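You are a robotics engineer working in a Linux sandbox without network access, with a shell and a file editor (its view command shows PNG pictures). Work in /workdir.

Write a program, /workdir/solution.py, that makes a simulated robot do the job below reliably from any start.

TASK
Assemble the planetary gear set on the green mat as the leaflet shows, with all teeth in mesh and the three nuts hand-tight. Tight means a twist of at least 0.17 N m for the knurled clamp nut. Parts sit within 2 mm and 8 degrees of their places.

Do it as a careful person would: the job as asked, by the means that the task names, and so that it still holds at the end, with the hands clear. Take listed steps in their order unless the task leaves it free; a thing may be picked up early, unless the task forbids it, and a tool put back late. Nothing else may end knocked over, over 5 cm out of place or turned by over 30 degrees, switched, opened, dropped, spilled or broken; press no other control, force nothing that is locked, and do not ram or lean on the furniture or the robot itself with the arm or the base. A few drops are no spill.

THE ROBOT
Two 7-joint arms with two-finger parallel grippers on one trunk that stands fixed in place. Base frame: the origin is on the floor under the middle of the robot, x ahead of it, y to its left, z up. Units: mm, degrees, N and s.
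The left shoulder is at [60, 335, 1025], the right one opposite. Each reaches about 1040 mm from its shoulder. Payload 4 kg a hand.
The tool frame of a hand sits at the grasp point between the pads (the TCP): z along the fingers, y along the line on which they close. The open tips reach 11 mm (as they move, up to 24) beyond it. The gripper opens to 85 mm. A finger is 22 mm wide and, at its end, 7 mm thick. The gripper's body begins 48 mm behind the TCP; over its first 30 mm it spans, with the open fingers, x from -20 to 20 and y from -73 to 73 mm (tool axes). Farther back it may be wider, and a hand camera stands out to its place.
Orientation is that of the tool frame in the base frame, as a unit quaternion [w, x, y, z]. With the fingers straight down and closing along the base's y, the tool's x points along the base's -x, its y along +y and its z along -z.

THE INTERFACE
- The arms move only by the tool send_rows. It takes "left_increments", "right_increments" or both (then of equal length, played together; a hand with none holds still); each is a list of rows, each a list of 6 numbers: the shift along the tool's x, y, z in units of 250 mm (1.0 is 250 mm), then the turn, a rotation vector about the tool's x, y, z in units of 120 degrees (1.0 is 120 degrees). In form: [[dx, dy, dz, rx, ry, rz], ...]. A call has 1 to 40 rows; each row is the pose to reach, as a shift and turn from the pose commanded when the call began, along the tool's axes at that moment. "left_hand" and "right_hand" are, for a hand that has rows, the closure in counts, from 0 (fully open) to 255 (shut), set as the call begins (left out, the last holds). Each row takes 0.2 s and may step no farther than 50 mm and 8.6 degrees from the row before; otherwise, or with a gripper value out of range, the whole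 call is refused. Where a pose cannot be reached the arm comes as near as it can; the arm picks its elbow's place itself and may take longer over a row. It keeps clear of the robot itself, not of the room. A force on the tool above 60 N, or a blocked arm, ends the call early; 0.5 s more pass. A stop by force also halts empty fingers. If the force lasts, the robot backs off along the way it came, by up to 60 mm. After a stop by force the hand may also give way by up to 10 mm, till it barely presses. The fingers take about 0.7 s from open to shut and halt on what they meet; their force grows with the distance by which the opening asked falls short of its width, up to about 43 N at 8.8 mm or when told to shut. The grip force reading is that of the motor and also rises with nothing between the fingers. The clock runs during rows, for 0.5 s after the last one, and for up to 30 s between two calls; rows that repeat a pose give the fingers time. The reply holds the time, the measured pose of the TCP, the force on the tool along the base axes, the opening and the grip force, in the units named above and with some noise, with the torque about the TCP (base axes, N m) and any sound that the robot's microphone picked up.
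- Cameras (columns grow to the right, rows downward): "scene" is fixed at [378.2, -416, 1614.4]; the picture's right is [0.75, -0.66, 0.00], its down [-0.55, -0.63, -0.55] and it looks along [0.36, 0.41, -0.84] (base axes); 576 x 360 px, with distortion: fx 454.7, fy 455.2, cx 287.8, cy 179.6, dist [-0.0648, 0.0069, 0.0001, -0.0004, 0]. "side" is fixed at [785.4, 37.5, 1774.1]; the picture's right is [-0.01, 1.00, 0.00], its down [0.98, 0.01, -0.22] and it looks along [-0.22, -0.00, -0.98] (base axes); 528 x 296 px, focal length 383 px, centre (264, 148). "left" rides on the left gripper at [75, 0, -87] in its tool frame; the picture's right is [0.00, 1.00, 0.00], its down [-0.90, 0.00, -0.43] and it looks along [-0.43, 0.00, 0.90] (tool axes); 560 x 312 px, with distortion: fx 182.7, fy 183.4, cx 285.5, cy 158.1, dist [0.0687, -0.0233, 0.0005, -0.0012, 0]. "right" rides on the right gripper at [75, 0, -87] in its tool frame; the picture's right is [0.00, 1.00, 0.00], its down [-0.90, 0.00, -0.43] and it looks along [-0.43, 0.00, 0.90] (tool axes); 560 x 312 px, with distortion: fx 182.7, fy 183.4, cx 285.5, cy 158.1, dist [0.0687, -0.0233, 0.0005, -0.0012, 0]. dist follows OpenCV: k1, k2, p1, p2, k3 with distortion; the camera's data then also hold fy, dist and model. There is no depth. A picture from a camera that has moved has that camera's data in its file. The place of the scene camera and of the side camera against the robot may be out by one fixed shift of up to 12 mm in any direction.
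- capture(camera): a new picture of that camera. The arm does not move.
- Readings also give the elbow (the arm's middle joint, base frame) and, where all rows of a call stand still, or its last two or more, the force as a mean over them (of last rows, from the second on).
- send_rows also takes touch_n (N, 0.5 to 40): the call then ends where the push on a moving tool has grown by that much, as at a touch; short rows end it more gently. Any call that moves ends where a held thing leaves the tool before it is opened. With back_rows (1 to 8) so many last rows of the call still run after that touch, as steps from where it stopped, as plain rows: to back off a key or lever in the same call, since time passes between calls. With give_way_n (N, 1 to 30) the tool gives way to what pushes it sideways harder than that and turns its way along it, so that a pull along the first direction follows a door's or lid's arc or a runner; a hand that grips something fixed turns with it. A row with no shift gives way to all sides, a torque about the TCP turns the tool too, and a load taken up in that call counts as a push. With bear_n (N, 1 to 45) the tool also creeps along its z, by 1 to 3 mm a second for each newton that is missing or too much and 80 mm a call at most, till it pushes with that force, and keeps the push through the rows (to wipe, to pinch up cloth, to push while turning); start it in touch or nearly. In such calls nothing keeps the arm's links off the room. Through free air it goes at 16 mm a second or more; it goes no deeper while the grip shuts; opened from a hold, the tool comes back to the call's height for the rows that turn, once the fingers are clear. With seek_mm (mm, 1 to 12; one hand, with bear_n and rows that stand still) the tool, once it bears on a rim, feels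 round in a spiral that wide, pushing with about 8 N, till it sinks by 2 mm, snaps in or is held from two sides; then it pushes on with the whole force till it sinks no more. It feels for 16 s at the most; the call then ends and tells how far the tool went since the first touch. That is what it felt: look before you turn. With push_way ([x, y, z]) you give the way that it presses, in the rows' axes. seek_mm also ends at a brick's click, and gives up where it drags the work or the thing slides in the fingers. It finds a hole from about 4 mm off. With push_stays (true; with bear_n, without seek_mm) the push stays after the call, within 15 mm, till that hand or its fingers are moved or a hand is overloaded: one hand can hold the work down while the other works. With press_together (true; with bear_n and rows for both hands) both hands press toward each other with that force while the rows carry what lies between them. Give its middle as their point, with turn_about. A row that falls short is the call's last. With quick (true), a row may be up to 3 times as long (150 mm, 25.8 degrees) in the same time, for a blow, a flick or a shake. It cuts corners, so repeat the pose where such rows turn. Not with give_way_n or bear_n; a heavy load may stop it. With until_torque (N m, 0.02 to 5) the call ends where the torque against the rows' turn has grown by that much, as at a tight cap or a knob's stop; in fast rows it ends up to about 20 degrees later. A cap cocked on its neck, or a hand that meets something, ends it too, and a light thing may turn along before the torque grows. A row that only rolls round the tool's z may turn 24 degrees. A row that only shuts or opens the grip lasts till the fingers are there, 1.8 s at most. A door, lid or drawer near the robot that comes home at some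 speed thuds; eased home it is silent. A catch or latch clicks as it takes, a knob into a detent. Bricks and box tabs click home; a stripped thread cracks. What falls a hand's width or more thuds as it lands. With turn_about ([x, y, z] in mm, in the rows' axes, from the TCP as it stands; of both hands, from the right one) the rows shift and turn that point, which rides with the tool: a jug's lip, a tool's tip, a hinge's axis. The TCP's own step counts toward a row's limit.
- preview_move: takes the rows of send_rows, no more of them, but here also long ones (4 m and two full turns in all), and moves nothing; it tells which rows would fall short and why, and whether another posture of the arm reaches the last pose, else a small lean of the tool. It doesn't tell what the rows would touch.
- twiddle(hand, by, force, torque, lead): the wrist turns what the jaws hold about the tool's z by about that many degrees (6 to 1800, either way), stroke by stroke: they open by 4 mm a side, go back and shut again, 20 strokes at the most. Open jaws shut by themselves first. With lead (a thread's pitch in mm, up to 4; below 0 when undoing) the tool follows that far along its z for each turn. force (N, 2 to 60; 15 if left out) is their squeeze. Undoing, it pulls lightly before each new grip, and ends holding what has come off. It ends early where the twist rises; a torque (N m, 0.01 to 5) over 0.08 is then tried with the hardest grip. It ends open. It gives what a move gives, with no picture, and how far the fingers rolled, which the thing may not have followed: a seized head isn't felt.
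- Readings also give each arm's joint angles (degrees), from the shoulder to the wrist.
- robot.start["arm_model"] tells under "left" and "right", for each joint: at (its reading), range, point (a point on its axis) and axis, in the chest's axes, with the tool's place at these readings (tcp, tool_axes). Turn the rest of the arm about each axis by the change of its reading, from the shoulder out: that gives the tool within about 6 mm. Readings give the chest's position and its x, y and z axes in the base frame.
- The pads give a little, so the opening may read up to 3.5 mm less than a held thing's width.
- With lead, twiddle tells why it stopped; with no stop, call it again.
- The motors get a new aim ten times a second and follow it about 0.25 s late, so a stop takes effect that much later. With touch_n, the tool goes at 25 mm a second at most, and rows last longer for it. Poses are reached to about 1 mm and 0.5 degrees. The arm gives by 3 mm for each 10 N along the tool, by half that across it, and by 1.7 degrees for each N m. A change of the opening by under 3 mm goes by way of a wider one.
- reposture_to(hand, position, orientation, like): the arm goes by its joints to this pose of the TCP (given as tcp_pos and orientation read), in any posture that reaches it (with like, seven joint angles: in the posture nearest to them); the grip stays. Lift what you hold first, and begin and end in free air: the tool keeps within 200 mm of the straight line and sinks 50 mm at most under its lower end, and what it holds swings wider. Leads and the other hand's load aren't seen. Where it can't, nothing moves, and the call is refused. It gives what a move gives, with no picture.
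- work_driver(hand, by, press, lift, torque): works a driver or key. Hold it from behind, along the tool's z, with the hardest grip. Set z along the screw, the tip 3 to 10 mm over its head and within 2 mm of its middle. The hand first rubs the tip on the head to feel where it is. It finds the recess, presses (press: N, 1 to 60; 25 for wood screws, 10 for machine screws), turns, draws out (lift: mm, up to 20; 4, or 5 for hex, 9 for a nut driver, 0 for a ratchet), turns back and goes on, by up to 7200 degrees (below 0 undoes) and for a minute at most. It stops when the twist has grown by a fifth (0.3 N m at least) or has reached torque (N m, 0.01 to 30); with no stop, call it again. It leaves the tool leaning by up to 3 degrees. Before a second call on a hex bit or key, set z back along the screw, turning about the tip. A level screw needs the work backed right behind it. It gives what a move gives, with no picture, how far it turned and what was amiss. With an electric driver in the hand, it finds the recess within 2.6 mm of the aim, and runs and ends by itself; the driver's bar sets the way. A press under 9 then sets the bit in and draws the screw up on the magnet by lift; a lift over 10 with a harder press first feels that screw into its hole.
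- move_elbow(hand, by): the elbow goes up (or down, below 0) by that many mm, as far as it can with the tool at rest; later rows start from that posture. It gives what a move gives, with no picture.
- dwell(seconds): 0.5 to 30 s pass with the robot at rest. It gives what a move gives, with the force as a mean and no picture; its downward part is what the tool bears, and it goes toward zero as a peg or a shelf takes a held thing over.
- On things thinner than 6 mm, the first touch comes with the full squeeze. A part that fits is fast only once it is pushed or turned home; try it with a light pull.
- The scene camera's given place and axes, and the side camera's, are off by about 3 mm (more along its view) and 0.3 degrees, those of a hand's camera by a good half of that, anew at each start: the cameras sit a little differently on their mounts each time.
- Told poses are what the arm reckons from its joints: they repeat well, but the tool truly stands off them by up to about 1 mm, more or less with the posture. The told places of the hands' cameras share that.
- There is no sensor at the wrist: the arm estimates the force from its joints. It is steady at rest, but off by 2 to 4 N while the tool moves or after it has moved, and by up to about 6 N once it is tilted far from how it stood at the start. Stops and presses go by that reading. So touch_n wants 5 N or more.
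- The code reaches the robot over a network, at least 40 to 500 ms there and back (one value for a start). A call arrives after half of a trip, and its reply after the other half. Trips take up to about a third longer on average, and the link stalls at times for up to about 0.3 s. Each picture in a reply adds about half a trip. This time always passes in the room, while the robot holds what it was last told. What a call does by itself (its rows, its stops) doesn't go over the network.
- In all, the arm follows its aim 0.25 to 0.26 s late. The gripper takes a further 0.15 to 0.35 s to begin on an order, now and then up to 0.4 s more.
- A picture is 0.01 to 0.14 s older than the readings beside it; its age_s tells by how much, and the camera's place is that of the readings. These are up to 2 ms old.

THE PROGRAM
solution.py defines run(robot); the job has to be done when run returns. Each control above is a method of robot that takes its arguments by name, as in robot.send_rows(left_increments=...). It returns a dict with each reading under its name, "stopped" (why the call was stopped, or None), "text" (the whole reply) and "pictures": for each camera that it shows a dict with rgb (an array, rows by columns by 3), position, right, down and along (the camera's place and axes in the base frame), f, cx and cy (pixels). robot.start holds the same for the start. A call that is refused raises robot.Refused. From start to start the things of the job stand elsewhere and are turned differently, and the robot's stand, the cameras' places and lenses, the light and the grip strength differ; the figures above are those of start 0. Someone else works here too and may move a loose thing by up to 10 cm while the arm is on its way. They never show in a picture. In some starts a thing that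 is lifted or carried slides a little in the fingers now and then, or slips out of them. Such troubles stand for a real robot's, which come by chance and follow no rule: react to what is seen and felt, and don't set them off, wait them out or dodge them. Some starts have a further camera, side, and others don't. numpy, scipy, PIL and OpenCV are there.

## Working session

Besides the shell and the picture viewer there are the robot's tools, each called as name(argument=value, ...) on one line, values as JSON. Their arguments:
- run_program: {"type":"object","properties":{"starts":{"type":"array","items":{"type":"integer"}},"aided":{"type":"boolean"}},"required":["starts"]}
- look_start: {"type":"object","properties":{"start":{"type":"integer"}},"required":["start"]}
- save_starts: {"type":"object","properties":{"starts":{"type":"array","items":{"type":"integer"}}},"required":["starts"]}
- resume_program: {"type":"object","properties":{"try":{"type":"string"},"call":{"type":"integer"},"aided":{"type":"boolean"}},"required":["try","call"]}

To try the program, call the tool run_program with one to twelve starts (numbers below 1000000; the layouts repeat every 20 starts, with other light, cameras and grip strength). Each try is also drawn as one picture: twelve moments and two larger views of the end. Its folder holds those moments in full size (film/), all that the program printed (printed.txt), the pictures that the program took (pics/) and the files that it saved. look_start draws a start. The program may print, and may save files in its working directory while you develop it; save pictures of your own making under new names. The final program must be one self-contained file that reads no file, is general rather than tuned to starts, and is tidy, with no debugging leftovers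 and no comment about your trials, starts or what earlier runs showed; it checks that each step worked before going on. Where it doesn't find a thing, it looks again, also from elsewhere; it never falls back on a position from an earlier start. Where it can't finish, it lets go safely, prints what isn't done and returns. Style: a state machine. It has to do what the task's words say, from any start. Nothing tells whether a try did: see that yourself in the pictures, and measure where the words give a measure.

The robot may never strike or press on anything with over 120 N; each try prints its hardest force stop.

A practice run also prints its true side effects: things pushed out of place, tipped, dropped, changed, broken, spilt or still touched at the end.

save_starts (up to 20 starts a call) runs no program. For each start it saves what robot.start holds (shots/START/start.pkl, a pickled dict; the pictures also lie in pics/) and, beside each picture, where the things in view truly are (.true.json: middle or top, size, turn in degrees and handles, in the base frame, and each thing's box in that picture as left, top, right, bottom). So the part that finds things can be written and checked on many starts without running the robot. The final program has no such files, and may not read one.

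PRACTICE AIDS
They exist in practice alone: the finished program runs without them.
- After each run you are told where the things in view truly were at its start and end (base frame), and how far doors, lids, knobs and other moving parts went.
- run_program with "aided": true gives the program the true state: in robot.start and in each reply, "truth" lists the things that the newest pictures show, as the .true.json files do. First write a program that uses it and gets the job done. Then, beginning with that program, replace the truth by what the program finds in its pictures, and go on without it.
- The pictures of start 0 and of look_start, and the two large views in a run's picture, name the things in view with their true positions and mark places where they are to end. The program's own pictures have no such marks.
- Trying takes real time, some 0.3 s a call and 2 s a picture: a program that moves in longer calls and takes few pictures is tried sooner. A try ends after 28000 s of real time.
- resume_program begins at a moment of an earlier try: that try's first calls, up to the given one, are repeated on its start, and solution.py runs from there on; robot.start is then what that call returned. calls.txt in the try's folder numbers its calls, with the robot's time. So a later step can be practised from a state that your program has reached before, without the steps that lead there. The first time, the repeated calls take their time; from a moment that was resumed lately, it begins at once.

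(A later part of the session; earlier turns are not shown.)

```bash
cd /workdir; cat src/c_find.py
```

```text
# ---------------------------------------------------------------- finding things


def blend(image, weights):
    return cv2.filter2D(np.ascontiguousarray(image, np.float32), -1, weights.astype(np.float32),
                        borderType=cv2.BORDER_CONSTANT)


def grain_of(rgb, pitch=1.0):
    """Complex numbers: the length (up to 1) tells how clear an edge is, and the angle is twice that of
    its normal, counted from the first axis of the array."""
    flat = cv2.GaussianBlur(20 * np.sqrt(np.maximum(rgb, 0) + 8), (0, 0), 0.6)
    slope = (cv2.Scharr(flat, -1, 0, 1) + 1j * cv2.Scharr(flat, -1, 1, 0)) / (32 * pitch)
    return (slope ** 2).sum(2) / ((np.abs(slope) ** 2).sum(2) + 64)


def margin_of(kind, looks):
    return max([kind.radius + 4] + [outer for _, _, outer, _ in looks[kind][1]])


def likeness(view, kind, feet, pitch, looks):
    """For a level grid of places: how much the view looks as if that kind stood there, and how
    well it can tell."""
    edges, faces = looks[kind]
    pixels = {z: view.project(feet + z * UP) for z in {entry[-1] for entry in edges + faces}}
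    free = {z: view.sample(view.free, grid) > 0.9 for z, grid in pixels.items()}
    z = edges[0][1]
    grain = grain_of(view.sample(view.rgb, pixels[z]), pitch) * free[z]
    size = int(margin_of(kind, looks) / pitch)
    x, y = pitch * np.mgrid[-size:size + 1, -size:size + 1]
    radius, twice = np.hypot(x, y), 2 * np.arctan2(y, x)
    rings = [np.exp(-((radius - r) / (0.5 * pitch + 0.2)) ** 2) for r, _ in edges]
    rings = np.mean([ring / ring.sum() for ring in rings], 0)
    seen = blend(free[z], rings)
    score = blend(grain.real, rings * np.cos(twice)) + blend(grain.imag, rings * np.sin(twice))
    score = np.maximum(score, 0) / np.maximum(seen, 0.75)
    for paint, inner, outer, z in faces:
        face = (radius >= inner) & (radius <= outer)
        share = blend(view.sample(view.paints[paint], pixels[z]) * free[z], face / face.sum())
        share /= blend(free[z], face / face.sum()) + 0.01
        none, full = {"mat": (-0.2, 0.28), "coloured": (0.3, 0.5)}.get(paint, (0, 0.6))
        score *= np.clip((share - none) / (full - none), 0, 1)
    slant = np.hypot(*(feet - view.eye)[..., :2].T).T / (view.eye[2] - feet[..., 2] - kind.height)
    return score, np.clip(seen * 4 - 2, 0, 1) / (1 + (slant / 0.7) ** 4)


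def spot(views, kind, middle, reach, pitch=1.0, looks=LOOKS):
    """The places (score, foot) within reach of middle at which that kind may stand, best first."""
    margin = margin_of(kind, looks)
    steps = [np.arange(-half - margin, half + margin, pitch) for half in np.broadcast_to(reach, 2)]
    feet = np.stack(np.meshgrid(*steps, [0.0], indexing="ij"), -1)[:, :, 0] + middle
    total, weight = np.zeros(feet.shape[:2]), np.full(feet.shape[:2], 0.05)
    for view in views:
        near = np.ix_(*(np.abs(step + middle[i] - view.eye[i]) < 1.3 * (view.eye[2] - middle[2]) + margin
                        for i, step in enumerate(steps)))
        if min(weight[near].shape) > 2 * margin / pitch:
            score, trust = likeness(view, kind, feet[near], pitch, looks)
            total[near] += np.sqrt(maximum_filter(score, 3)) * trust
            weight[near] += trust
    score = cv2.GaussianBlur(total / weight, (0, 0), 0.8) ** 2
    peaks = (score == maximum_filter(score, int(14 / pitch))) & (score > 0.1)
    peaks &= (np.abs(feet - middle)[..., :2] <= reach).all(-1)
    return sorted(zip(score[peaks].tolist(), feet[peaks]), key=lambda found: -found[0])


def find_housing(view, middle, reach, heights):
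    """The score and the place of the housing's floor; its size in the picture tells its height."""
    step = 1.0 if heights < 20 else 2.5
    found = [best for z in np.arange(-heights, heights + 0.1, 2 * step)
             for best in spot([view], HOUSING, middle + z * UP, reach, step, ON_MAT)[:1]]
    return max(found, key=lambda best: best[0], default=(0.0, middle))


def find_yaw(view, outline, place, period):
    """The turn at which most of an outline has an edge under it."""
    def support(yaw):
        model = posed(outline, np.r_[place, yaw])
        return view.edges(model[:, 0], model[:, 1], 1.5)[2].sum()

    yaws = np.arange(-period / 2, period / 2, 1.0)
    counted = np.array([support(yaw) for yaw in yaws])
    return yaws[np.argmax(counted + np.roll(counted, 1) + np.roll(counted, -1))]


def calibrate(views, housing):
    """The camera's mount and the housing's pose, from views with the fingers wide open."""
    outline, values = HOUSING.outline, np.r_[np.zeros(6), housing]
    for scale in (3.0, 0.35, 0.35):
        seen = []
        for view in views:
            view.remount(values[:6])
            guess = values[6:] if scale < 1 else np.r_[find_housing(view, housing[:3], 15, 10)[1], housing[3]]
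            model = posed(outline, fit([view], outline, guess, (6, 6, 6, 2), (3, 2, 1.3, 1))[0])
            pads = OPEN_PADS @ view.tool.T + view.tcp
            seen.append((view.edges(model[:, 0], model[:, 1], 1.0), pads[:, 0],
                         view.edges(pads[:, 0], pads[:, 1], 5.0 if scale > 1 else 2.0)))

        def errors(trial):
            rows = [trial[:3] / 2, trial[3:6] / 0.2]
            points = posed(outline[:, 0], trial[6:])
            for view, (on_housing, pads, on_pads) in zip(views, seen):
                view.remount(trial[:6])
                rows += [soften(misses(view, points, on_housing), scale),
                         soften(misses(view, pads, on_pads), scale)]
            return np.concatenate(rows)

        values = least_squares(errors, values, max_nfev=30).x
    errors(values)
    quality = min(fit([view], outline, values[6:], (1, 1, 1, 0), (1,))[1][0] for view in views)
    return values[:6], values[6:], quality


def take_stock(views, middle, reach, housing):
    """The loose parts (kind, foot, score) round a place on the mat. Where two kinds claim the same
    spot, the likelier one has it."""
    claims, parts = [], []
    for kind in PARTS:
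        large = kind.radius > 50
        claims += [(score + large, kind, foot, score)
                   for score, foot in spot(views, kind, middle + RACK_FLOOR * (kind is PIN) * UP, reach, 1, ON_MAT)[:8]
                   if score > (0.45 if large else 0.2) and span(foot - housing) > (120 if kind is PIN else 85)]
    for _, kind, foot, score in sorted(claims, key=lambda claim: -claim[0]):
        if all(span(foot - place) > 0.8 * (kind.radius + other.radius) for other, place, _ in parts):
            parts.append((kind, foot, score))
    return parts


def measure(views, kind, foot, reach):
    """The exact pose of a part that stands within reach of foot, or None. The last view has to be
    from straight above it."""
    for score, place in spot(views, kind, foot, reach, 0.5)[:1]:
        yaw = find_yaw(views[-1], kind.outline, place, 120) if kind is PLATE else 0
        pose, shares = fit(views if kind is PIN else views[-1:], kind.outline, np.r_[place, yaw],
                           (2, 2, 0, 4 * (kind is PLATE)), (1.8, 1.3, 1))
        if kind in (PLANET, SUN):
            pose[3] = tooth_phase(views[-1], kind, pose)[0]
        if score > 0.3 and np.mean(shares) > 0.3:
            return pose
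    return None


def polar(view, pose, radii, z, count=360):
    """Colours on circles round the axis of a part, by radius and by degree."""
    angle = np.linspace(0, 2 * np.pi, count, endpoint=False)
    points = np.stack([np.outer(radii, np.cos(angle)), np.outer(radii, np.sin(angle)),
                       np.full((len(radii), count), float(z))], -1)
    return view.colours(posed(points, np.r_[pose[:3], 0]))


def tooth_phase(view, kind, pose):
    """The direction of one tooth of a gear, and how clearly its teeth show (0 to 1)."""
    if kind is RING:
        signal = np.log(polar(view, pose, np.arange(53.6, 55.3, 0.4), 14, 720).sum(2) + 20)
    else:
        band = kind.teeth * 1.25 + np.arange(-1.8, 1.2, 0.4)
        colour = polar(view, pose, band, 9.0, 720)
        signal = colour[..., 0] - colour[..., 1]
        signal = signal / (signal.std() + 1) - 0.5 * colour.mean(2) / (colour.mean(2).std() + 1)
    signal = signal.mean(0)
    pitch = 720 // kind.teeth
    local = np.convolve(np.tile(signal, 3), np.ones(pitch) / pitch, "same")[720:1440]
    signal = signal - local
    signal = np.tanh(signal / (1.5 * signal.std() + 1e-9))
    wave = np.mean(signal * np.exp(1j * kind.teeth * np.linspace(0, 2 * np.pi, 720, endpoint=False)))
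    return np.degrees(np.angle(wave)) / kind.teeth, float(np.sqrt(2) * abs(wave) / (signal.std() + 1e-9))


# ---------------------------------------------------------------- finding a part that has fallen


class Change:
    """What is new in a view since an earlier one from the same place, apart from the shells of things
    that are gone or known. Its area is 1 where something new shows, -1 where nothing does, else 0."""

    def __init__(self, view, earlier, gone, known):
        ground = view.eye + np.array([(x, y, -220) for x in (-120, 120) for y in (-180, 180)])
        warp = cv2.findHomography(earlier.project(ground), view.project(ground))[0]
        before = cv2.warpPerspective(earlier.rgb, warp, view.free.shape[::-1], borderMode=cv2.BORDER_REPLICATE)
        before = np.float32(cv2.inpaint(np.uint8(before), view.hidden_by(gone), 4, cv2.INPAINT_NS))
        gain = np.median(((view.rgb + 10) / (before + 10))[view.free > 0])
        now, then = (np.log(cv2.GaussianBlur(np.minimum(rgb, 245 * min(gain, 1)), (0, 0), 0.6))
                     @ np.float32([[0, 10, 0], [3.5, -10, -10], [0, 0, 10]])
                     for rgb in (view.rgb + 10, (before + 10) * gain))
        near = np.ones((2, 2))
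        step = np.maximum(now - cv2.dilate(then, near), (cv2.erode(then, near) - now) / np.float32([2, 1, 1]))
        free = view.free * (1 - view.hidden_by(known))
        area = np.clip(2 * np.linalg.norm(step.clip(0), axis=2) - 1.3, -1, 1) * free
        self.view, self.area = view, np.where(view.paints["mat"] * view.free > 0, np.float32(-1), area)
        grain = grain_of(view.rgb) * free * (cv2.dilate(self.area, np.ones((3, 3))) > -0.5)
        self.grain = np.float32(np.dstack([grain.real, grain.imag]))

    def focus(self, place, size):
        """Keeps the rays that pass within size of a place."""
        view, steps = self.view, np.linspace(-size, size, 36)
        first, second = spokes(unit(place - view.eye))[[0, 6]]
        points = place + np.array([a * first + b * second for a in steps for b in steps if np.hypot(a, b) < size])
        self.cell, self.rays = (steps[1] - steps[0]) ** 2, np.float32(unit(points - view.eye))
        self.values = view.sample(cv2.GaussianBlur(self.area, (0, 0), 0.8), view.project(points[None]))[0]

    def covered(self, kind, feet, axes, margin=0):
        """For many poses of a part, the rays that it blocks."""
        eye, axes = np.float32(self.view.eye - feet), np.float32(axes)
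        rise, start = axes @ self.rays.T, (eye * axes).sum(1, keepdims=True)
        across = 1.0001 - rise ** 2
        nearest = (start * rise - eye @ self.rays.T) / across
        miss = (eye ** 2).sum(1, keepdims=True) - start ** 2 - across * nearest ** 2
        height, hit = start + nearest * rise, False
        for radius, low, high in kind.stack:
            inside = (radius + margin) ** 2 - miss
            reach = np.abs(rise) * np.sqrt(np.abs(inside) / across) + margin + (high - low) / 2
            hit = hit | (inside > 0) & (np.abs(height - (low + high) / 2) < reach)
        reach = np.abs(rise) * np.sqrt(np.maximum(kind.bore ** 2 - miss, 0) / across)
        return hit & (np.abs(height - kind.height / 2) + kind.height / 2 > reach)

    def edged(self, kind, feet, axes, blur):
        """For many poses of a part, the length of its rims and flanks that has a new edge under it."""
        view, around, toward = self.view, spokes(axes), unit(self.view.eye - feet)[:, None]
        feet, axes = feet[:, None], axes[:, None]
        along, side = np.cross(axes, around), unit(np.cross(axes, toward))
        facing, near = np.sign((axes * toward).sum(2)), (around * toward).sum(2) > 0
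        lines = []
        for radius, low, high in kind.stack:
            for z, way in ((low, -1), (high, 1)):
                whole = (facing == way) & (z in (0, kind.height) or radius == kind.radius)
                lines.append((z * axes + radius * around, along * radius * 0.26, (near | whole) / 1.0))
                lines.append((np.linspace(low + 1, high - 1, 8)[:, None] * axes + way * radius * side,
                              np.repeat(axes, 8, 1) * (high - low) / 8, np.ones((len(feet), 8))))
        lines.append((kind.height * (facing[..., None] > 0) * axes + kind.bore * around, along * kind.bore * 0.26,
                      np.ones(near.shape)))
        points, steps, weights = (np.concatenate(column, 1) for column in zip(*lines))
        pixels = view.project(feet + points)
        way = (view.project(feet + points + steps / 10) - pixels) @ [1j, 1]
        grain = view.sample(cv2.GaussianBlur(self.grain, (0, 0), blur), pixels) @ [1, 1j]
        match = -(grain * np.conj(way / (np.abs(way) + 1e-9)) ** 2).real
        return ((match - 0.2) * np.linalg.norm(np.cross(steps, toward), axis=2) * weights).sum(1)


def fit_stray(changes, kind, place, ground):
    """Anneals many poses (foot, axis) near a place toward the best account of the changes. The part
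    has to rest on the ground, a list of cylinders."""
    random = np.random.default_rng(0)
    size = np.pi / 2 * (kind.radius ** 2 - kind.bore ** 2 + sum(r * (high - low) for r, low, high in kind.stack))

    def rate(centres, axes, blur):
        feet = centres - kind.height / 2 * axes
        gap = gaps(kind.shell(feet, axes), ground).min((1, 2))
        merits = np.array([change.cell * (change.covered(kind, feet, axes) @ change.values)
                           + 5 * change.edged(kind, feet, axes, blur) for change in changes])
        return np.maximum(merits, 0.3 * merits).mean(0) / size - 0.006 * gap.clip(0) + 0.04 * (gap + 1).clip(None, 0)

    centres, axes = place + random.normal(0, 3, (80, 3)), unit(random.normal(size=(80, 3)))
    for spread in np.geomspace(4, 0.25, 24):
        noise = random.normal(0, spread, (2, len(axes), 8, 3)) * (np.arange(8) > 0)[:, None]
        centres, axes = centres[:, None] + noise[0] * (0.6, 0.6, 1), unit(axes[:, None] + noise[1] / 16)
        merits = rate(centres.reshape(-1, 3), axes.reshape(-1, 3), 0.5 + spread / 3).reshape(-1, 8)
        chains = np.argsort(-merits.max(1))[:max(int(0.9 * len(merits)), 10)]
        centres, axes = (values[chains, merits.argmax(1)[chains]] for values in (centres, axes))
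    return centres[0] - kind.height / 2 * axes[0], axes[0], merits.max()


def find_stray(changes, kind, middle, reach, ground):
    """The foot and the axis of a part that has newly come to lie within reach of middle, a place on
    the mat; or None."""
    steps = [np.arange(-half, half, 2.0) for half in np.broadcast_to(reach, 2)]
    places = np.stack(np.meshgrid(*steps, np.arange(6, 100, 5), indexing="ij"), -1) + middle
    radius = 2 * np.hypot(*np.mgrid[-32:33, -32:33])
    shape = (radius <= max(kind.radius, 9)) & (radius >= kind.bore * (kind is RING))
    votes, voters = 0, 1
    for change in changes:
        pixels = change.view.project(places).reshape(len(places), -1, 2)
        seen = (change.view.inside(pixels) * View.sample(change.area, pixels)).reshape(places.shape[:3])
        votes = votes + blend(np.maximum(seen, 0.3 * seen), shape / shape.sum())
        voters = voters + blend(np.abs(seen), shape / shape.sum())
    votes, found = votes / voters * (gaps(places, ground) > -3), []
    while votes.max() > 0.12 and len(found) < 3:
        place = places[np.unravel_index(votes.argmax(), votes.shape)]
        votes[np.linalg.norm(places - place, axis=3) < kind.radius + 30] = 0
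        for change in changes:
            change.focus(place, np.hypot(kind.radius, kind.height / 2) + 14)
        near = sorted(changes, key=lambda change: span(change.view.eye - place) - 300 * np.abs(change.values).mean())[:5]
        foot, axis, merit = fit_stray(near, kind, place, ground)
        rim = np.concatenate([change.values[(change.covered(kind, foot[None], axis[None], 5)
                                             & ~change.covered(kind, foot[None], axis[None]))[0]] for change in near])
        found.append((merit - max(rim.sum() / (len(rim) + 1) + 0.4, 0) / 2, foot, axis))
    score, *pose = max(found, key=lambda pose: pose[0], default=(0,))
    return pose if score > 0.35 else None
```

```bash
cd /workdir; cat src/d_arm.py
```

```text
# ---------------------------------------------------------------- the arms

DOWN = np.diag([-1.0, 1.0, -1.0])
SHUT = 255
TILT_RANGE = (-25, 65)                      # of the fingers, with the hand clear of the mat
ARM_LENGTH, HAND_LENGTH = 726.0, 309.5      # from the shoulder to the wrist, and on to the TCP


class Trouble(Exception):
    """A step did not work."""


def counts(opening):
    return int(np.clip(round((85.1 - opening) / 0.335), 0, SHUT))


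def axes_of(attitude):
    """The tool's axes at an attitude: the heading of its camera side, the tilt of the fingers
    toward that side, and a roll about the fingers."""
    turn, tilt, roll = attitude
    return rot("z", turn + 180) @ rot("y", tilt) @ DOWN @ rot("z", roll)


def attitudes_across(axis):
    """The attitudes at which the fingers close across an axis."""
    along = wrap(bearing_of(axis), 180)
    for turn in (along, along - 180 * np.sign(along), *range(-90, 91, 15)):
        for tilt in (0, 11, -12, 22, TILT_RANGE[0], 35, 50, TILT_RANGE[1]):
            seen = axes_of((turn, tilt, 0)).T @ axis
            roll = wrap(bearing_of(seen), 180) if span(seen) > 0.06 else 0
            if max(abs(turn), abs(turn - roll)) < 105:
                yield np.array([turn, tilt, roll])


def hand(opening):
    """Points on the fingers, the gripper's body and the camera, in the tool frame."""
    block = np.array([(x, y, z) for x in (-1, 0, 1) for y in (-1, -0.5, 0, 0.5, 1) for z in (-1, 0, 1)])
    return np.r_[finger(opening, -1), finger(opening, 1), block * (20, 50, 15) + (0, 0, -63),
                 block * (40, 40, 40) + (0, 0, -140), block * (20, 25, 15) + CAMERA_AT + (0, 0, -10)]


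def clearance(place, attitude, opening, ground):
    return gaps(hand(opening) @ axes_of(attitude).T + place, ground).min()


class Arm:
    """One arm. aim and attitude are what it was last told; the rest is what it last read."""

    def __init__(self, robot, side):
        self.robot, self.side = robot, side
        self.sign = 1 if side == "left" else -1
        self.shoulder = np.array([60.0, 335.0 * self.sign, 1025.0])
        self.mount, self.shifts = np.zeros(6), []
        self.housing = None             # its pose, in the frame of this arm's readings
        self.loose = []                 # the parts (kind, foot, score) on this arm's half of the mat
        self.first_loose = self.first_views = None      # that half as it was at first
        self.read(robot.start)
        self.aim, self.aim_axes = self.tcp.copy(), self.axes.copy()
        self.attitude = np.array([wrap(bearing_of(self.axes[:, 0]) + 180 * self.sign) - 180 * self.sign, 0, 0])

    def read(self, reply):
        w, x, y, z = reply[self.side + "_orientation"]
        self.axes = Rotation.from_quat([x, y, z, w]).as_matrix()
        self.tcp = np.array(reply[self.side + "_tcp_pos"], float)
        self.force = np.array(reply[self.side + "_ft_force"], float)
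        self.torque = np.array(reply[self.side + "_ft_torque"], float)
        self.opening = float(reply[self.side + "_grip_width"])
        self.stopped, self.text = reply["stopped"], reply["text"]

    def adopt(self):
        """Takes the pose that was reached as the pose that is commanded."""
        self.aim, self.aim_axes = self.tcp.copy(), self.axes.copy()
        (turn, _, roll), fingers = self.attitude, self.axes[:, 2]
        if span(fingers) > 0.05:
            turn += wrap(bearing_of(fingers) - turn, 180)
        tilt = np.degrees(np.arcsin(fingers @ heading(turn)))
        roll += wrap(bearing_of(axes_of((turn, tilt, 0)).T @ self.axes[:, 0]) - roll)
        self.attitude = np.array([turn, tilt, roll])

    def reaches(self, place, attitude):
        return np.linalg.norm(place - HAND_LENGTH * axes_of(attitude)[:, 2] - self.shoulder) < ARM_LENGTH

    def send(self, poses, grip=None, **options):
        """Plays poses (place, attitude). Returns whether the last one was reached."""
        rows = [[*(self.aim_axes.T @ (place - self.aim) / 250),
                 *(Rotation.from_matrix(self.aim_axes.T @ axes_of(attitude)).as_rotvec(degrees=True) / 120)]
                for place, attitude in poses]
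        options[self.side + "_increments"] = [[float(n) for n in row] for row in rows]
        if grip is not None:
            options[self.side + "_hand"] = grip
        self.read(self.robot.send_rows(**options))
        goal, attitude = poses[-1]
        self.aim, self.aim_axes, self.attitude = goal.copy(), axes_of(attitude), attitude.copy()
        if self.stopped or "out of reach" in self.text:
            self.adopt()
            return False
        return True

    def move(self, *places, attitude=None, grip=None, step=35.0, rest=1, **options):
        """Goes through the places, turning to the attitude on the longest leg."""
        places = [self.aim] + [np.array(place, float) for place in places or [self.aim]]
        goal = self.attitude if attitude is None else np.array(attitude, float)
        legs = [np.linalg.norm(b - a) for a, b in zip(places, places[1:])]
        turning = int(np.argmax([span(b - a) for a, b in zip(places, places[1:])]))
        poses = []
        for leg, (a, b) in enumerate(zip(places, places[1:])):
            first = self.attitude if leg <= turning else goal
            last = goal if leg >= turning else self.attitude
            count = int(np.ceil(max(legs[leg] / step, np.abs(last - first).sum() / 8)))
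            poses += [(a + (b - a) * i / count, first + (last - first) * i / count) for i in range(1, count + 1)]
        poses += [(places[-1], goal)] * max(rest, 0 if poses else 1)
        size = 20 if np.abs(goal - self.attitude).sum() > 160 else 40
        return all(self.send(poses[i:i + size], grip, **options) for i in range(0, len(poses), size))

    def go(self, *places, **options):
        """A move through free air, which has to arrive."""
        if not self.move(*places, **options):
            raise Trouble(f"the {self.side} hand did not get to its place ({self.stopped or 'out of reach'})")

    def set_fingers(self, grip):
        self.move(grip=grip, rest=5)

    def rest(self, seconds=0.5):
        self.read(self.robot.dwell(seconds=seconds))

    def look(self):
        picture = self.robot.capture(camera=self.side)["pictures"][self.side]
        view = View(picture, self.mount, 0, self.opening)
        self.shifts.append(self.tcp - view.tcp)
        view.tcp = view.tcp + np.median(self.shifts, 0)
        view.remount(self.mount)
        return view
```

```bash
cd /workdir; sed -n 1,330p src/e_job.py
```

```text
# ---------------------------------------------------------------- the job

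STEPS = ([(RING, None)] + [(kind, a) for kind in (PIN, BUSH, PLANET) for a in PIN_ANGLES]
         + [(SUN, None), (PLATE, None)] + [(NUT, a) for a in POST_ANGLES] + [(BEARING, None)])
LEFT_HANDED = (RING, NUT)
TILT = 22.0                  # at this tilt of the fingers the hand's camera looks almost straight down
HEADINGS = np.array([0, 15, -15, 30, -30, 45, -45, 60, -60, 75, -75, 90, -90])
BENCH = np.array([680.0, 0.0, 750.0])       # where the search for the work begins
PATIENCE = 12                # troubles in one step before the job is given up

# The camera's places: from the middle of a half of the mat, and from the housing.
SCAN = [(x, y * way, 230) for x, way in ((-185, 1), (-70, -1), (45, 1)) for y in (-130, 0, 130)]
ROUND = ((-30, -120, 200), (-115, 0, 200), (-30, 120, 200), (65, 0, 200), (0, 0, 200))

# The tries at a fit: how far and which way the part is shifted, and by how many notches it is turned.
SHIFTS = ([(0, 0)] + [(1.5, a) for a in (180, 0, 240, 60, 120, 300)]
          + [(3.0, a) for a in (180, 0, 225, 45, 135, 315, 90, 270)])
NOTCHES = (0, 1, -1, 2, -2, 3)
NOTCH = {PLANET: 4.0, SUN: 5.0, PLATE: 0.7}


def ways_to_rest(kind, axis):
    """For a part held with that axis in the tool frame: (quarter turns from upright, tilt of the
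    fingers) at which it can be set down."""
    upright = np.degrees(np.arctan2(axis[0], -axis[2]))
    tilts = [(abs(quarters), wrap(upright - 90 * quarters)) for quarters in (0, 1, -1, 2)]
    lean = min(1.2 * kind.stack[0][0], 20)
    return [(quarters, np.clip(tilt, *TILT_RANGE)) for quarters, tilt in tilts
            if abs(tilt - np.clip(tilt, *TILT_RANGE)) < (12 if quarters else lean)]


def grips(kind, foot, axis):
    """The ways to grip a part in any pose: (place of the TCP, attitude, width of the part, depth)."""
    for attitude in attitudes_across(axis):
        axes = axes_of(attitude)
        ahead, behind = abs(axes[:, 0] @ axis), -axes[:, 2] @ axis
        for level in (kind.waist, kind.tips + 5):
            for depth in (6, 3, 0.3):
                lowest = level - 11 * ahead - depth * behind if behind > 0.7 else 0
                width = 2 * max(radius for radius, _, high in kind.stack if high > min(lowest, kind.height - 1))
                offsets = (0,)
                if kind is RING and behind > 0.99:
                    width, offsets = RING.width, (RING_WALL, -RING_WALL)
                for offset in offsets if width < 70 and level - depth * behind < kind.height - 3 else ():
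                    yield foot + level * axis - axes @ (0, offset, tip_length(width) - depth), attitude, width, depth


class Job:
    """The state machine. Each state is a method that returns the next state."""

    def __init__(self, robot):
        self.robot = robot
        self.left, self.right = Arm(robot, "left"), Arm(robot, "right")
        self.arm = None
        self.done, self.troubles, self.tries = 0, 0, 0
        self.retry = self.survey        # the state that follows a recovery
        self.rack = []                  # where the pins stood at first
        self.watch = None               # the arm that last found the housing in order, and its views
        self.empty = []                 # places at which the part in work did not show on a closer look
        self.pose, self.sightings = None, []        # of the part in work, where it was last seen
        self.stray = None               # its foot and axis, if it has fallen
        self.foot = self.axis = None    # of the held part, in the tool frame
        self.spin = 0.0                 # its turn against the hand's heading
        self.fitted_at = None           # the hand's attitude over the part's place
        self.ring_gap = 0.0             # the direction of a gap between the ring's teeth
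        self.turned = 0.0               # how far the nut in work is screwed on

    def run(self):
        state = self.get_ready
        while state:
            try:
                state = state()
            except (Trouble, self.robot.Refused) as trouble:
                print(f"{self.kind.name}: {trouble}")
                self.troubles += 1
                if state == self.give_up:
                    return
                state = self.recover if self.troubles <= PATIENCE else self.give_up

    # ---- what follows from the step in hand

    @property
    def kind(self):
        return STEPS[min(self.done, len(STEPS) - 1)][0]

    @property
    def floor(self):
        return self.arm.housing[2]

    @property
    def loose(self):
        return self.left.loose + self.right.loose

    @property
    def follow_up(self):
        """The state that follows once the part in work is let go at its place."""
        return {RING: self.press, BEARING: self.press, NUT: self.tighten}.get(self.kind, self.inspect)

    def seat(self, step=None):
        """Where the foot of a step's part comes to rest."""
        kind, angle = STEPS[self.done if step is None else step]
        housing = self.arm.housing
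        radius = 0 if angle is None else POST_RADIUS if kind is NUT else PIN_RADIUS
        return housing[:3] + heading(housing[3] + (angle or 0), radius) + kind.seat * UP

    def half(self):
        """The middle of the working arm's half of the mat, from the housing."""
        return np.array([10, 25 + 195 * self.arm.sign, -FLOOR_HEIGHT])

    def ground(self, matters=lambda kind, foot, score: True):
        """The mat and all that is known to stand on it, as upright cylinders (x, y, top, radius)."""
        housing = self.arm.housing
        found = list(np.c_[posed(SOLIDS[:, :3], housing), SOLIDS[:, 3]])
        found += [(*(housing[:3] + heading(a, 58) + (RING.height if self.done else RIM_TOP) * UP), 7)
                  for a in range(0, 360, 8)]
        found += [(*(pin + heading(housing[3], x) + (RACK_TOP - RACK_FLOOR) * UP), 15)
                  for pin in self.rack for x in (-18, -6, 6, 18)]
        parts = [(STEPS[step][0], self.seat(step)) for step in range(1, self.done)]
        parts += [part[:2] for part in self.loose if part[2] > 0.35 and matters(*part)]
        return np.array(found + [(*(foot + top * UP), radius) for kind, foot in parts for radius, _, top in kind.stack])

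    def forget(self, place, reach=12):
        for arm in (self.left, self.right):
            arm.loose = [part for part in arm.loose if span(part[1] - place) > reach]

    def held_at(self):
        return self.arm.tcp + self.arm.axes @ self.foot

    def hold(self, attitude):
        """The foot of the part in the tool frame, as it is to be gripped."""
        kind = self.kind
        if kind is RING:
            return np.array([0, RING_WALL, tip_length(kind.width) + kind.tips])
        crossing = np.array([-4.0 if kind is PLATE else -7.0, 0, tip_length(kind.width)])
        return crossing - axes_of(attitude).T @ UP * kind.tips

    # ---- ways of moving

    def route(self, place):
        """The corners of a way to a place that goes sideways only in front of the leaflet."""
        ends, front = (self.arm.aim, place), self.arm.housing[0] + 70
        turns = [np.array([front, *end[1:]]) for end in ends if end[0] > front and abs(ends[0][1] - place[1]) > 25]
        return np.array([ends[0], *turns, place])

    def travel(self, place, attitude, grip=None):
        """Takes the empty hand over everything on the mat."""
        level = max(self.ground()[:, 2].max() + 48, self.floor + 75)
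        way = [[x, y, max(z, level)] for x, y, z in self.route(place)]
        self.arm.go(*way, place, attitude=attitude, grip=grip)

    def ferry(self, place, attitude):
        """Takes the held part to above a place, as low as the things on the way allow."""
        arm, ground, corners = self.arm, self.ground(), self.route(place)
        points = np.r_[hand(arm.opening), self.kind.shell(self.foot, self.axis).reshape(-1, 3)]
        passed = np.cumsum([0] + [span(leg) + 0.01 for leg in np.diff(corners, axis=0)])
        share = np.linspace(0, 1, int(max(passed[-1] / 20, np.abs(attitude - arm.attitude).sum() / 6)) + 2)
        way = np.array([np.interp(share * passed[-1], passed, values) for values in corners.T]).T
        turns = arm.attitude + np.outer(share, attitude - arm.attitude)
        needed = np.array([at[2] + overlap(points @ axes_of(turn).T + at, ground, 14) + 9 for at, turn in zip(way, turns)])
        rows = np.arange(len(way))
        way[:, 2] = (needed - 25 * np.abs(rows - rows[:, None])).max(1)
        arm.go(way[0], step=10, rest=0)
        poses = list(zip(way, turns))
        if not all(arm.send(poses[i:i + 40]) for i in range(0, len(poses), 40)):
            raise Trouble(f"it did not get to its place ({arm.stopped or 'out of reach'})")
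        self.check_grip()

    def park(self):
        arm = self.arm
        place = np.array([480.0, 400.0 * arm.sign, 960.0])
        if arm.housing is None:
            arm.go([*arm.aim[:2], max(arm.aim[2], place[2])], place, attitude=(0, 0, 0), grip=0)
        else:
            self.travel(place, (0, 0, 0), grip=0)

    def use(self, arm):
        if self.arm not in (None, arm):
            self.park()
        self.arm = arm

    def settle(self, goal, tool_point):
        """Brings a point of the tool to a goal near by, by the arm's readings."""
        arm = self.arm
        for _ in range(3):
            error = goal - arm.tcp - arm.axes @ tool_point
            if span(error) < 0.35 and abs(error[2]) < 0.8:
                break
            arm.go(arm.aim + error * (1.0 if np.linalg.norm(error) > 2 else 0.7), step=8)

    def best_attitude(self, foot, headings, tilts, hold, opening=None):
        """Of the attitudes that reach, the first one that leaves the fingers room to open so far."""
        choices, ground = [], self.ground(lambda kind, place, score: span(place - foot) > 12)[1:]
        for rank, turn in enumerate(headings):
            for tilt in tilts:
                attitude = np.array([turn, tilt, 0.0])
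                place = foot - axes_of(attitude) @ hold(attitude)
                if all(self.arm.reaches(place + up * UP, attitude) for up in (0, 60)):
                    room = min(clearance(place, attitude, opening, ground), 4.0) if opening else 0
                    choices.append((rank + (tilt - tilts[0]) / 2 - 10 * room, len(choices), attitude))
        if not choices:
            raise Trouble("out of reach")
        return min(choices)[2]

    def upright(self, point, tool_point):
        """The attitude with the least tilt at which a point of the tool reaches a place."""
        return self.best_attitude(point, [bearing_of(point - self.arm.shoulder)], np.arange(0, 20, 0.5),
                                  lambda attitude: tool_point)

    def check_grip(self, width=None):
        opening = self.arm.opening
        if opening < 7 or width and abs(opening - width) > 2.8:
            raise Trouble(f"the fingers are {opening} mm apart")

    def let_go(self, room=7):
        arm, self.foot = self.arm, None
        arm.move([*arm.aim[:2], arm.tcp[2]], grip=counts(arm.opening + room), rest=5)
        arm.go(arm.aim + 30 * UP, step=8)

    def push(self, point, opening):
        """The fingertips feel whether a part's top is down at that point, and rub it in if not."""
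        arm, tips = self.arm, np.array([0, 0, tip_length(opening)])
        attitude = self.upright(point, tips)
        self.travel(point + 22 * UP - axes_of(attitude) @ tips, attitude, counts(opening))
        self.settle(point + 15 * UP, tips)
        arm.move(arm.aim - 21 * UP, step=1.5, touch_n=12)
        down = (arm.tcp + arm.axes @ tips - point)[2] < 1.2 + 0.15 * attitude[1]
        if not down:
            arm.send([(arm.aim - 4 * UP + heading(turn, 1.2 * (turn < 360)), attitude) for turn in range(0, 420, 30)])
        arm.go(arm.aim + 30 * UP, step=8)
        arm.adopt()
        return down

    # ---- ways of looking

    def views_from(self, eyes):
        """Views straight down, with the camera at these places from the housing."""
        views, attitude = [], (0, 25, 0)
        for eye in eyes:
            self.travel(self.arm.housing[:3] + eye - axes_of(attitude) @ CAMERA_AT, attitude, grip=0)
            views.append(self.arm.look())
        return views

    def scan(self, shift=0):
        """Lists the parts on the working arm's half of the mat."""
        arm = self.arm
        views = self.views_from(self.half() + shift + np.multiply(SCAN, (1, arm.sign, 1)))
        arm.loose = take_stock(views, arm.housing[:3] + self.half(), (250, 220), arm.housing[:3])
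        return views

    def overview(self):
        """The rough pose of the housing."""
        arm, attitude = self.arm, (0, 25, 0)
        for aside in (0, -200, 200):
            middle = BENCH + [0, aside, 0]
            arm.go(middle + 320 * UP - axes_of(attitude) @ CAMERA_AT, attitude=attitude, grip=0)
            view = arm.look()
            score, place = find_housing(view, middle, (200, 250), 50)
            if score > 0.3:
                place = find_housing(view, place, 15, 10)[1]
                return np.r_[place, find_yaw(view, HOUSING.outline, place, 360)]
        raise Trouble("the housing is not in sight")

    def shows_in_place(self, views):
        return sum(any(score > 0.35 for score, _ in spot([view], self.kind, self.seat(), 2.5, 0.5, IN_PLACE))
                   for view in views) >= 2

    def trace(self, views, earlier, middle, reach, known=()):
        """Whether the part in work has come to lie round middle since the earlier views."""
        gone = [kind.shell(foot) for kind, foot, score in self.left.first_loose + self.right.first_loose
                if score > 0.4 and all(span(foot - place) > 4 for _, place, _ in self.loose)]
        others = [kind.shell(foot) for kind, foot, score in self.loose if kind is not self.kind and score > 0.55]
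        changes = [Change(view, old, gone, [*known, *others]) for view, old in zip(views, earlier)]
        ground = self.ground(lambda kind, foot, score: kind is not self.kind and score > 0.55)
        self.stray = find_stray(changes, self.kind, self.arm.housing[:3] + middle, reach, ground)
        return self.stray is not None

    def stands_near(self, foot):
        """Whether the traced part stands upright with its foot at about that place."""
        kind, (place, axis) = self.kind, self.stray
        offset = place + kind.height / 2 * (axis - UP) - foot
        return (abs(axis[2]) if kind in EITHER_WAY_UP else axis[2]) > 0.975 and span(offset) < 4 and offset[2] < 6

    # ---- states

    def get_ready(self):
        for self.arm in (self.left, self.right):
            self.park()
        return self.survey

    def survey(self):
        """Each arm measures the housing and its own camera from four views, and scans its half."""
        self.use(self.right)
        guess = self.overview()
        for arm in (self.right, self.left):
            self.use(arm)
            views, attitude = [], np.array([0, TILT, 0])
            for away, aside, roll in ((150, 50, 0), (80, 0, -100), (80, 0, 100), (70, 0, 0)):
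                arm.go(guess[:3] - (away + 4 * self.troubles) * axes_of(attitude)[:, 2] + [0, aside * arm.sign, 0],
                       attitude=attitude + [0, 0, roll], grip=0)
                views.append(arm.look())
            mount, guess, quality = calibrate(views, guess)
            if quality < 0.35:
                raise Trouble("the housing does not show clearly")
            arm.mount, arm.housing = mount, guess
            arm.first_views, arm.first_loose = self.scan(), arm.loose
        self.rack = [foot for kind, foot, score in self.loose if kind is PIN and score > 0.35]
        self.watch, self.troubles = (self.arm, self.views_from(ROUND)), 0
        return self.choose

    def choose(self):
        """Takes the nearest of the parts that showed clearly, else the likeliest one."""
        self.retry, housing = self.search, self.arm.housing[:3]
        found = [(min(score, 0.55) - span(foot - housing) / 1e4, foot) for kind, foot, score in self.loose
                 if kind is self.kind and all(span(foot - place) > 8 for place in self.empty)]
        if not found:
            self.empty = []
            raise Trouble("none is in sight")
        foot = max(found, key=lambda part: part[0])[1]
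        self.use(self.left if foot[1] > housing[1] + 40 or self.kind in LEFT_HANDED else self.right)
        in_rack = self.kind is PIN and any(span(foot - pin) < 6 for pin in self.rack)
        self.pose = np.r_[foot[:2], self.floor - FLOOR_HEIGHT + RACK_FLOOR * in_rack, 0]
        return self.sight

    def sight(self):
        """Before the hand goes near, the part has to show from both sides."""
        arm, foot = self.arm, self.pose[:3]
        self.sightings = self.views_from(
            [np.clip(foot + [-15, aside, 0] - arm.housing[:3], (-220, -345, 200), (90, 365, 200))
```

```bash
cd /workdir; sed -n 330,600p src/e_job.py
```

```text
            [np.clip(foot + [-15, aside, 0] - arm.housing[:3], (-220, -345, 200), (90, 365, 200))
             for aside in (110 * arm.sign, -110 * arm.sign)])
        for score, place in spot(self.sightings, self.kind, foot, 10, 0.5)[:1]:
            if score > 0.4:
                self.pose[:3] = place
                return self.approach
        self.empty.append(foot)
        if any(score > 0.55 and span(place - foot) < 8 for _, place, score in self.loose):
            raise Trouble("it is not where it was seen")
        return self.choose

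    def approach(self):
        """Hovers over the part, with the fingers clear of its neighbours, and measures it there."""
        arm, kind = self.arm, self.kind
        for _ in range(2):
            first = {RING: 30, PLATE: wrap(self.pose[3] - arm.housing[3], 120) / 2}.get(kind, 0)
            attitude = self.best_attitude(self.pose[:3], first + HEADINGS,
                                          [0] if kind is RING else np.arange(TILT, 46, 3), self.hold, kind.width + 18)
            place = self.pose[:3] - axes_of(attitude) @ self.hold(attitude)
            self.travel(place + (kind.height - kind.tips + 10) * UP, attitude, counts(kind.width + 22))
            pose, before = measure(self.sightings + [arm.look()], kind, self.pose[:3], 4), self.pose
            if pose is None:
                raise Trouble("it is no longer where it was seen")
            self.pose = pose
            if kind is not PLATE or abs(wrap(pose[3] - before[3], 120)) < 20:
                break
        return self.grasp

    def grasp(self):
        arm, kind, foot = self.arm, self.kind, self.pose[:3]
        hold, over = self.hold(arm.attitude), (kind.height - kind.tips + 4) * UP
        self.settle(foot + over, hold)
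        if not arm.move(arm.aim - over, step=4, touch_n=12, grip=counts(kind.width + 16)):
            raise Trouble("the fingers met something")
        self.settle(foot, hold)
        arm.set_fingers(SHUT)
        self.check_grip(kind.width)
        self.foot, self.axis = arm.axes.T @ (foot - arm.tcp), arm.axes.T @ UP
        self.foot[1] = hold[1]
        self.spin = self.pose[3] - arm.attitude[0]
        self.forget(foot)
        return self.carry

    def carry(self):
        """Brings the part over its place, turned so that its teeth or holes will fit."""
        arm, kind, seat = self.arm, self.kind, self.seat()
        angle, yaw = STEPS[self.done][1] or 0, arm.housing[3]
        if kind is RING:
            headings = [yaw + 30]
        elif kind is NUT:
            headings = [bearing_of(seat - arm.shoulder) + 50]
        elif kind in NOTCH:
            period = 360 / (kind.teeth or 3)
            wanted = yaw + {PLANET: angle + 2.8 * self.ring_gap, SUN: -3.5 * self.ring_gap, PLATE: 0}[kind]
            headings = sorted(wrap(wanted - self.spin, period) + period * np.arange(-3, 4), key=abs)
            headings = [turn for turn in headings if abs(turn) < 80]
        else:
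            headings = HEADINGS[:9]
        self.fitted_at = self.best_attitude(seat, headings, [arm.attitude[1]], lambda _: self.foot, kind.width + 7)
        hover = np.array([*seat[:2], self.floor + kind.entry + 7])
        self.ferry(hover - axes_of(self.fitted_at) @ self.foot, self.fitted_at)
        self.settle(hover, self.foot)
        self.tries = 0
        return self.insert

    def insert(self):
        """Lowers the part gently. Each further try begins a little to one side and, with a gear, a
        little turned."""
        arm, kind, seat = self.arm, self.kind, self.seat()
        if self.tries == (7 if kind is PIN else len(SHIFTS)):
            raise Trouble("it does not go in")
        start = np.array([*seat[:2], self.held_at()[2]])
        if self.tries:
            shift, way = SHIFTS[self.tries]
            guided = kind is SUN or self.floor < start[2] < self.floor + kind.entry - 11
            start += heading(self.fitted_at[0] + way, shift * (0.4 if guided else 1)) + 3 * UP
            arm.go([*arm.aim[:2], arm.tcp[2] + 3], step=3)
            arm.adopt()
            attitude = self.fitted_at + [NOTCH.get(kind, 0) * NOTCHES[self.tries % len(NOTCHES)], 0, 0]
            arm.go(start - axes_of(attitude) @ self.foot, attitude=attitude, step=3)
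        self.tries += 1
        self.settle(start, self.foot)
        goal = {NUT: NUT.seat + THREAD_TURNS * THREAD_PITCH, BEARING: BOSS_TOP, RING: RIM_TOP}.get(kind, kind.seat)
        arm.move(arm.aim - (self.held_at()[2] - self.floor - goal + 4) * UP, step=1.5, touch_n=11)
        self.check_grip(kind.width)
        if self.held_at()[2] > self.floor + kind.past:
            return self.insert
        return self.catch_thread if kind is NUT else self.release

    def catch_thread(self):
        """Gives the nut its first turn, and pulls lightly to feel that the thread has taken."""
        arm, self.turned = self.arm, 100.0
        foot, attitude = arm.aim + arm.aim_axes @ self.foot, arm.attitude.copy()
        foot[2] = self.held_at()[2] - 1
        turns = [attitude - [turn, 0, 0] for turn in np.linspace(0, self.turned, 15)[1:]]
        arm.send([(foot - axes_of(turned) @ self.foot, turned) for turned in turns])
        before = self.held_at()[2]
        arm.go(arm.aim + 5 * UP, step=1)
        if self.held_at()[2] > before + 2.5:
            return self.insert
        arm.go(arm.aim - 4 * UP, step=1)
        return self.release

    def release(self):
        self.retry = self.follow_up
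        self.let_go(12 if self.kind is NUT else 7)
        return self.follow_up

    def tighten(self):
        """Runs the nut down, centring the hand anew after each turn or so, and then snugs it."""
        self.use(self.left)
        arm, stops, wide, self.retry = self.arm, 0, counts(NUT.width + 12), self.search
        hold, low = np.array([0, 0, tip_length(NUT.width) - 5]), self.seat() + (NUT.tips + 5) * UP
        attitude = self.upright(low - 50 * UP, hold)
        self.travel(low + 28 * UP - axes_of(attitude) @ hold, attitude + [0, 2, 0], wide)
        for _ in range(14):
            goal = low + max(THREAD_TURNS - self.turned / 360, 0) * THREAD_PITCH * UP
            arm.go(goal - axes_of(attitude) @ hold, attitude=attitude, grip=wide, step=8)
            self.settle(goal, hold)
            if stops:
                arm.set_fingers(SHUT)
                self.check_grip(NUT.width)
                tight = not arm.move(attitude=attitude + [0, 0, 45], until_torque=0.3, rest=0)
                arm.set_fingers(wide)
                if tight or stops > 1:
                    arm.go(arm.aim + 25 * UP, attitude=attitude + [0, 2, 0], step=8)
                    return self.inspect
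            reply = self.robot.twiddle(hand=arm.side, by=440, force=15, torque=0.25, lead=THREAD_PITCH)
            arm.read(reply)
            arm.adopt()
            self.turned += abs(reply["fingers rolled"])
            stops += bool(arm.stopped) and self.turned > 360 * (THREAD_TURNS - 0.5)
        raise Trouble("the nut does not come tight")

    def press(self):
        """Pushes the ring or the bearing home, since the fingers can't follow it into its pocket."""
        self.use(self.left)
        top, yaw, self.retry = self.seat() + self.kind.height * UP, self.arm.housing[3], self.search
        spots = [(top + heading(yaw + a, 58.5), 0) for a in PIN_ANGLES] if self.kind is RING else [(top, 20)]
        for _ in range(4):
            if all([self.push(*where) for where in spots]):
                return self.inspect
        raise Trouble("it does not go home")

    def inspect(self):
        """The part has to show in its place from two sides. The ring's teeth are read on the way."""
        arm, views, self.retry = self.arm, self.views_from(ROUND), self.search
        if not self.shows_in_place(views):
            raise Trouble("it does not show in its place")
        if self.kind in (RING, BUSH, PLANET):
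            pose = fit(views[-1:], RING.outline, np.r_[arm.housing[:3], 0], (2, 2, 0, 0))[0]
            tooth = tooth_phase(views[-1], RING, pose)[0] - arm.housing[3]
            self.ring_gap = wrap(tooth + 180 / RING.teeth, 360 / RING.teeth)
        self.done, self.troubles, self.turned, self.empty, self.watch = self.done + 1, 0, 0, [], (arm, views)
        return self.choose if self.done < len(STEPS) else self.finish

    def recover(self):
        """Frees the hand. What it still holds is set down, to be taken anew."""
        arm = self.arm
        arm.rest()
        arm.adopt()
        if self.foot is None or arm.opening < 7:
            self.let_go()
            return self.retry
        arm.go(arm.aim + 25 * UP, step=4)
        return self.set_down

    def search(self):
        """Looks for what has changed: on the housing, and then on each half of the mat."""
        arm, earlier = self.watch
        self.use(arm)
        views = self.views_from(ROUND)
        if self.shows_in_place(views):
            return self.follow_up
        if self.trace(views, earlier, -FLOOR_HEIGHT * UP, 100):
            resting = self.seat() + max(self.kind.past - self.kind.seat - 5, 0) * UP
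            return self.follow_up if self.follow_up != self.inspect and self.stands_near(resting) else self.retrieve
        side = 1 if self.pose is None or self.pose[1] > arm.housing[1] else -1
        for arm in (self.left, self.right)[::side]:
            self.use(arm)
            built = Kind("what is built", [(RING.radius, 45)], 0, None).shell(arm.housing[:3])
            if self.trace(self.scan(), arm.first_views, self.half(), (250, 220), [built]):
                listed = any(kind is self.kind and self.stands_near(foot) for kind, foot, _ in arm.loose)
                return self.choose if listed and (arm is self.left or self.kind not in LEFT_HANDED) else self.retrieve
        for arm in (self.right, self.left)[::side]:
            if not any(kind is self.kind and score > 0.5 for kind, _, score in self.loose):
                self.use(arm)
                self.scan(heading(140 * self.troubles, 30))
        return self.choose

    def retrieve(self):
        """Grips the fallen part across its axis, in the way that lets the hand stand it up soonest."""
        kind, (foot, axis), seen_from = self.kind, self.stray, self.arm.housing[:3]
        if abs(foot[1] - seen_from[1]) > 45:
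            self.use(self.left if foot[1] > seen_from[1] else self.right)
        arm, choices = self.arm, []
        foot = foot + arm.housing[:3] - seen_from
        self.forget(foot + kind.height / 2 * axis, max(kind.radius, kind.height / 2))
        self.pose, ground = np.r_[foot, 0], self.ground()
        for foot, axis in [(foot, axis), (foot + kind.height * axis, -axis)][:1 + (kind in EITHER_WAY_UP)]:
            for place, attitude, width, depth in grips(kind, foot, axis):
                if all(arm.reaches(place + up * UP, attitude) for up in (0, 80)):
                    room = min(clearance(place, attitude, width + 8, ground), 3)
                    turns = min(ways_to_rest(kind, axes_of(attitude).T @ axis))[0]
                    cost = 20 * turns + 60 * max(1 - room, 0) - 3 * room - depth + np.abs(attitude).sum() / 15
                    choices.append((cost, len(choices), place, attitude, width, foot, axis))
        self.troubles += 1
        if not choices or self.troubles > PATIENCE:
            raise Trouble("it lies where the hand can't get it")
        _, _, place, attitude, width, foot, axis = min(choices)
        above = place + (kind.radius + 14) * UP
        self.travel(above, attitude, counts(width + 9))
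        self.settle(above, np.zeros(3))
        arm.move(arm.aim - above + place, step=2, touch_n=9)
        if arm.tcp[2] > place[2] + 5:
            raise Trouble("the fingers met something")
        arm.move(arm.aim + 0.7 * bool(arm.stopped) * UP, grip=SHUT, rest=5)
        self.check_grip()
        self.axis = unit(arm.axes.T @ axis * (1, 0, 1))
        self.foot = arm.axes.T @ (foot - arm.tcp) * (1, kind is RING, 1)
        return self.set_down

    def set_down(self):
        """Lowers the held part on a clear spot of the mat: upright if the hand can turn so far."""
        arm, kind, ground, choices = self.arm, self.kind, self.ground(), []
        shell = kind.shell(self.foot, self.axis).reshape(-1, 3)
        sides = [y for y in range(-290, 300, 20) if y > 140 or y < -140 and kind not in LEFT_HANDED]
        for clear in [arm.housing[:3] + (x, y, -FLOOR_HEIGHT) for x in (-140, -115, -90) for y in sides]:
            free = min((np.hypot(*(ground[1:, :2] - clear[:2]).T) - ground[1:, 3]).min() - kind.radius, 60)
            for quarters, tilt in ways_to_rest(kind, self.axis) if free > 10 else ():
                for turn in HEADINGS[:9]:
                    attitude = np.array([turn, tilt, 0])
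                    turned = shell @ axes_of(attitude).T
                    place = clear - (*turned.mean(0)[:2], turned[:, 2].min())
                    if all(arm.reaches(place + up * UP, attitude) for up in (0, 120)):
                        room = min(clearance(place, attitude, arm.opening + 10, ground[1:]), 10)
                        cost = 100 * quarters - free - 10 * room + span(place - arm.aim) / 10 + abs(turn) / 5
                        choices.append((cost, len(choices), place, attitude, quarters))
        if not choices:
            raise Trouble("there is no room to set it down")
        _, _, place, attitude, quarters = min(choices)
        self.ferry(place, attitude)
        arm.move(place - 6 * UP, step=1.5, touch_n=7)
        self.check_grip()
        self.pose = np.r_[self.held_at()[:2], self.floor - FLOOR_HEIGHT, 0]
        self.let_go(10)
        if quarters:
            return self.search
        (self.left if place[1] > arm.housing[1] else self.right).loose.append((kind, self.pose[:3], 1.0))
        self.empty = []
        return self.choose

    def give_up(self):
        print("Not done:", ", ".join(kind.name for kind, _ in STEPS[self.done:]))
        if self.foot is not None:
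            self.arm.move(self.arm.aim - 120 * UP, step=4, touch_n=10)
        self.let_go()
        self.park()

    def finish(self):
        self.park()
        print("The gear set is assembled.")
```

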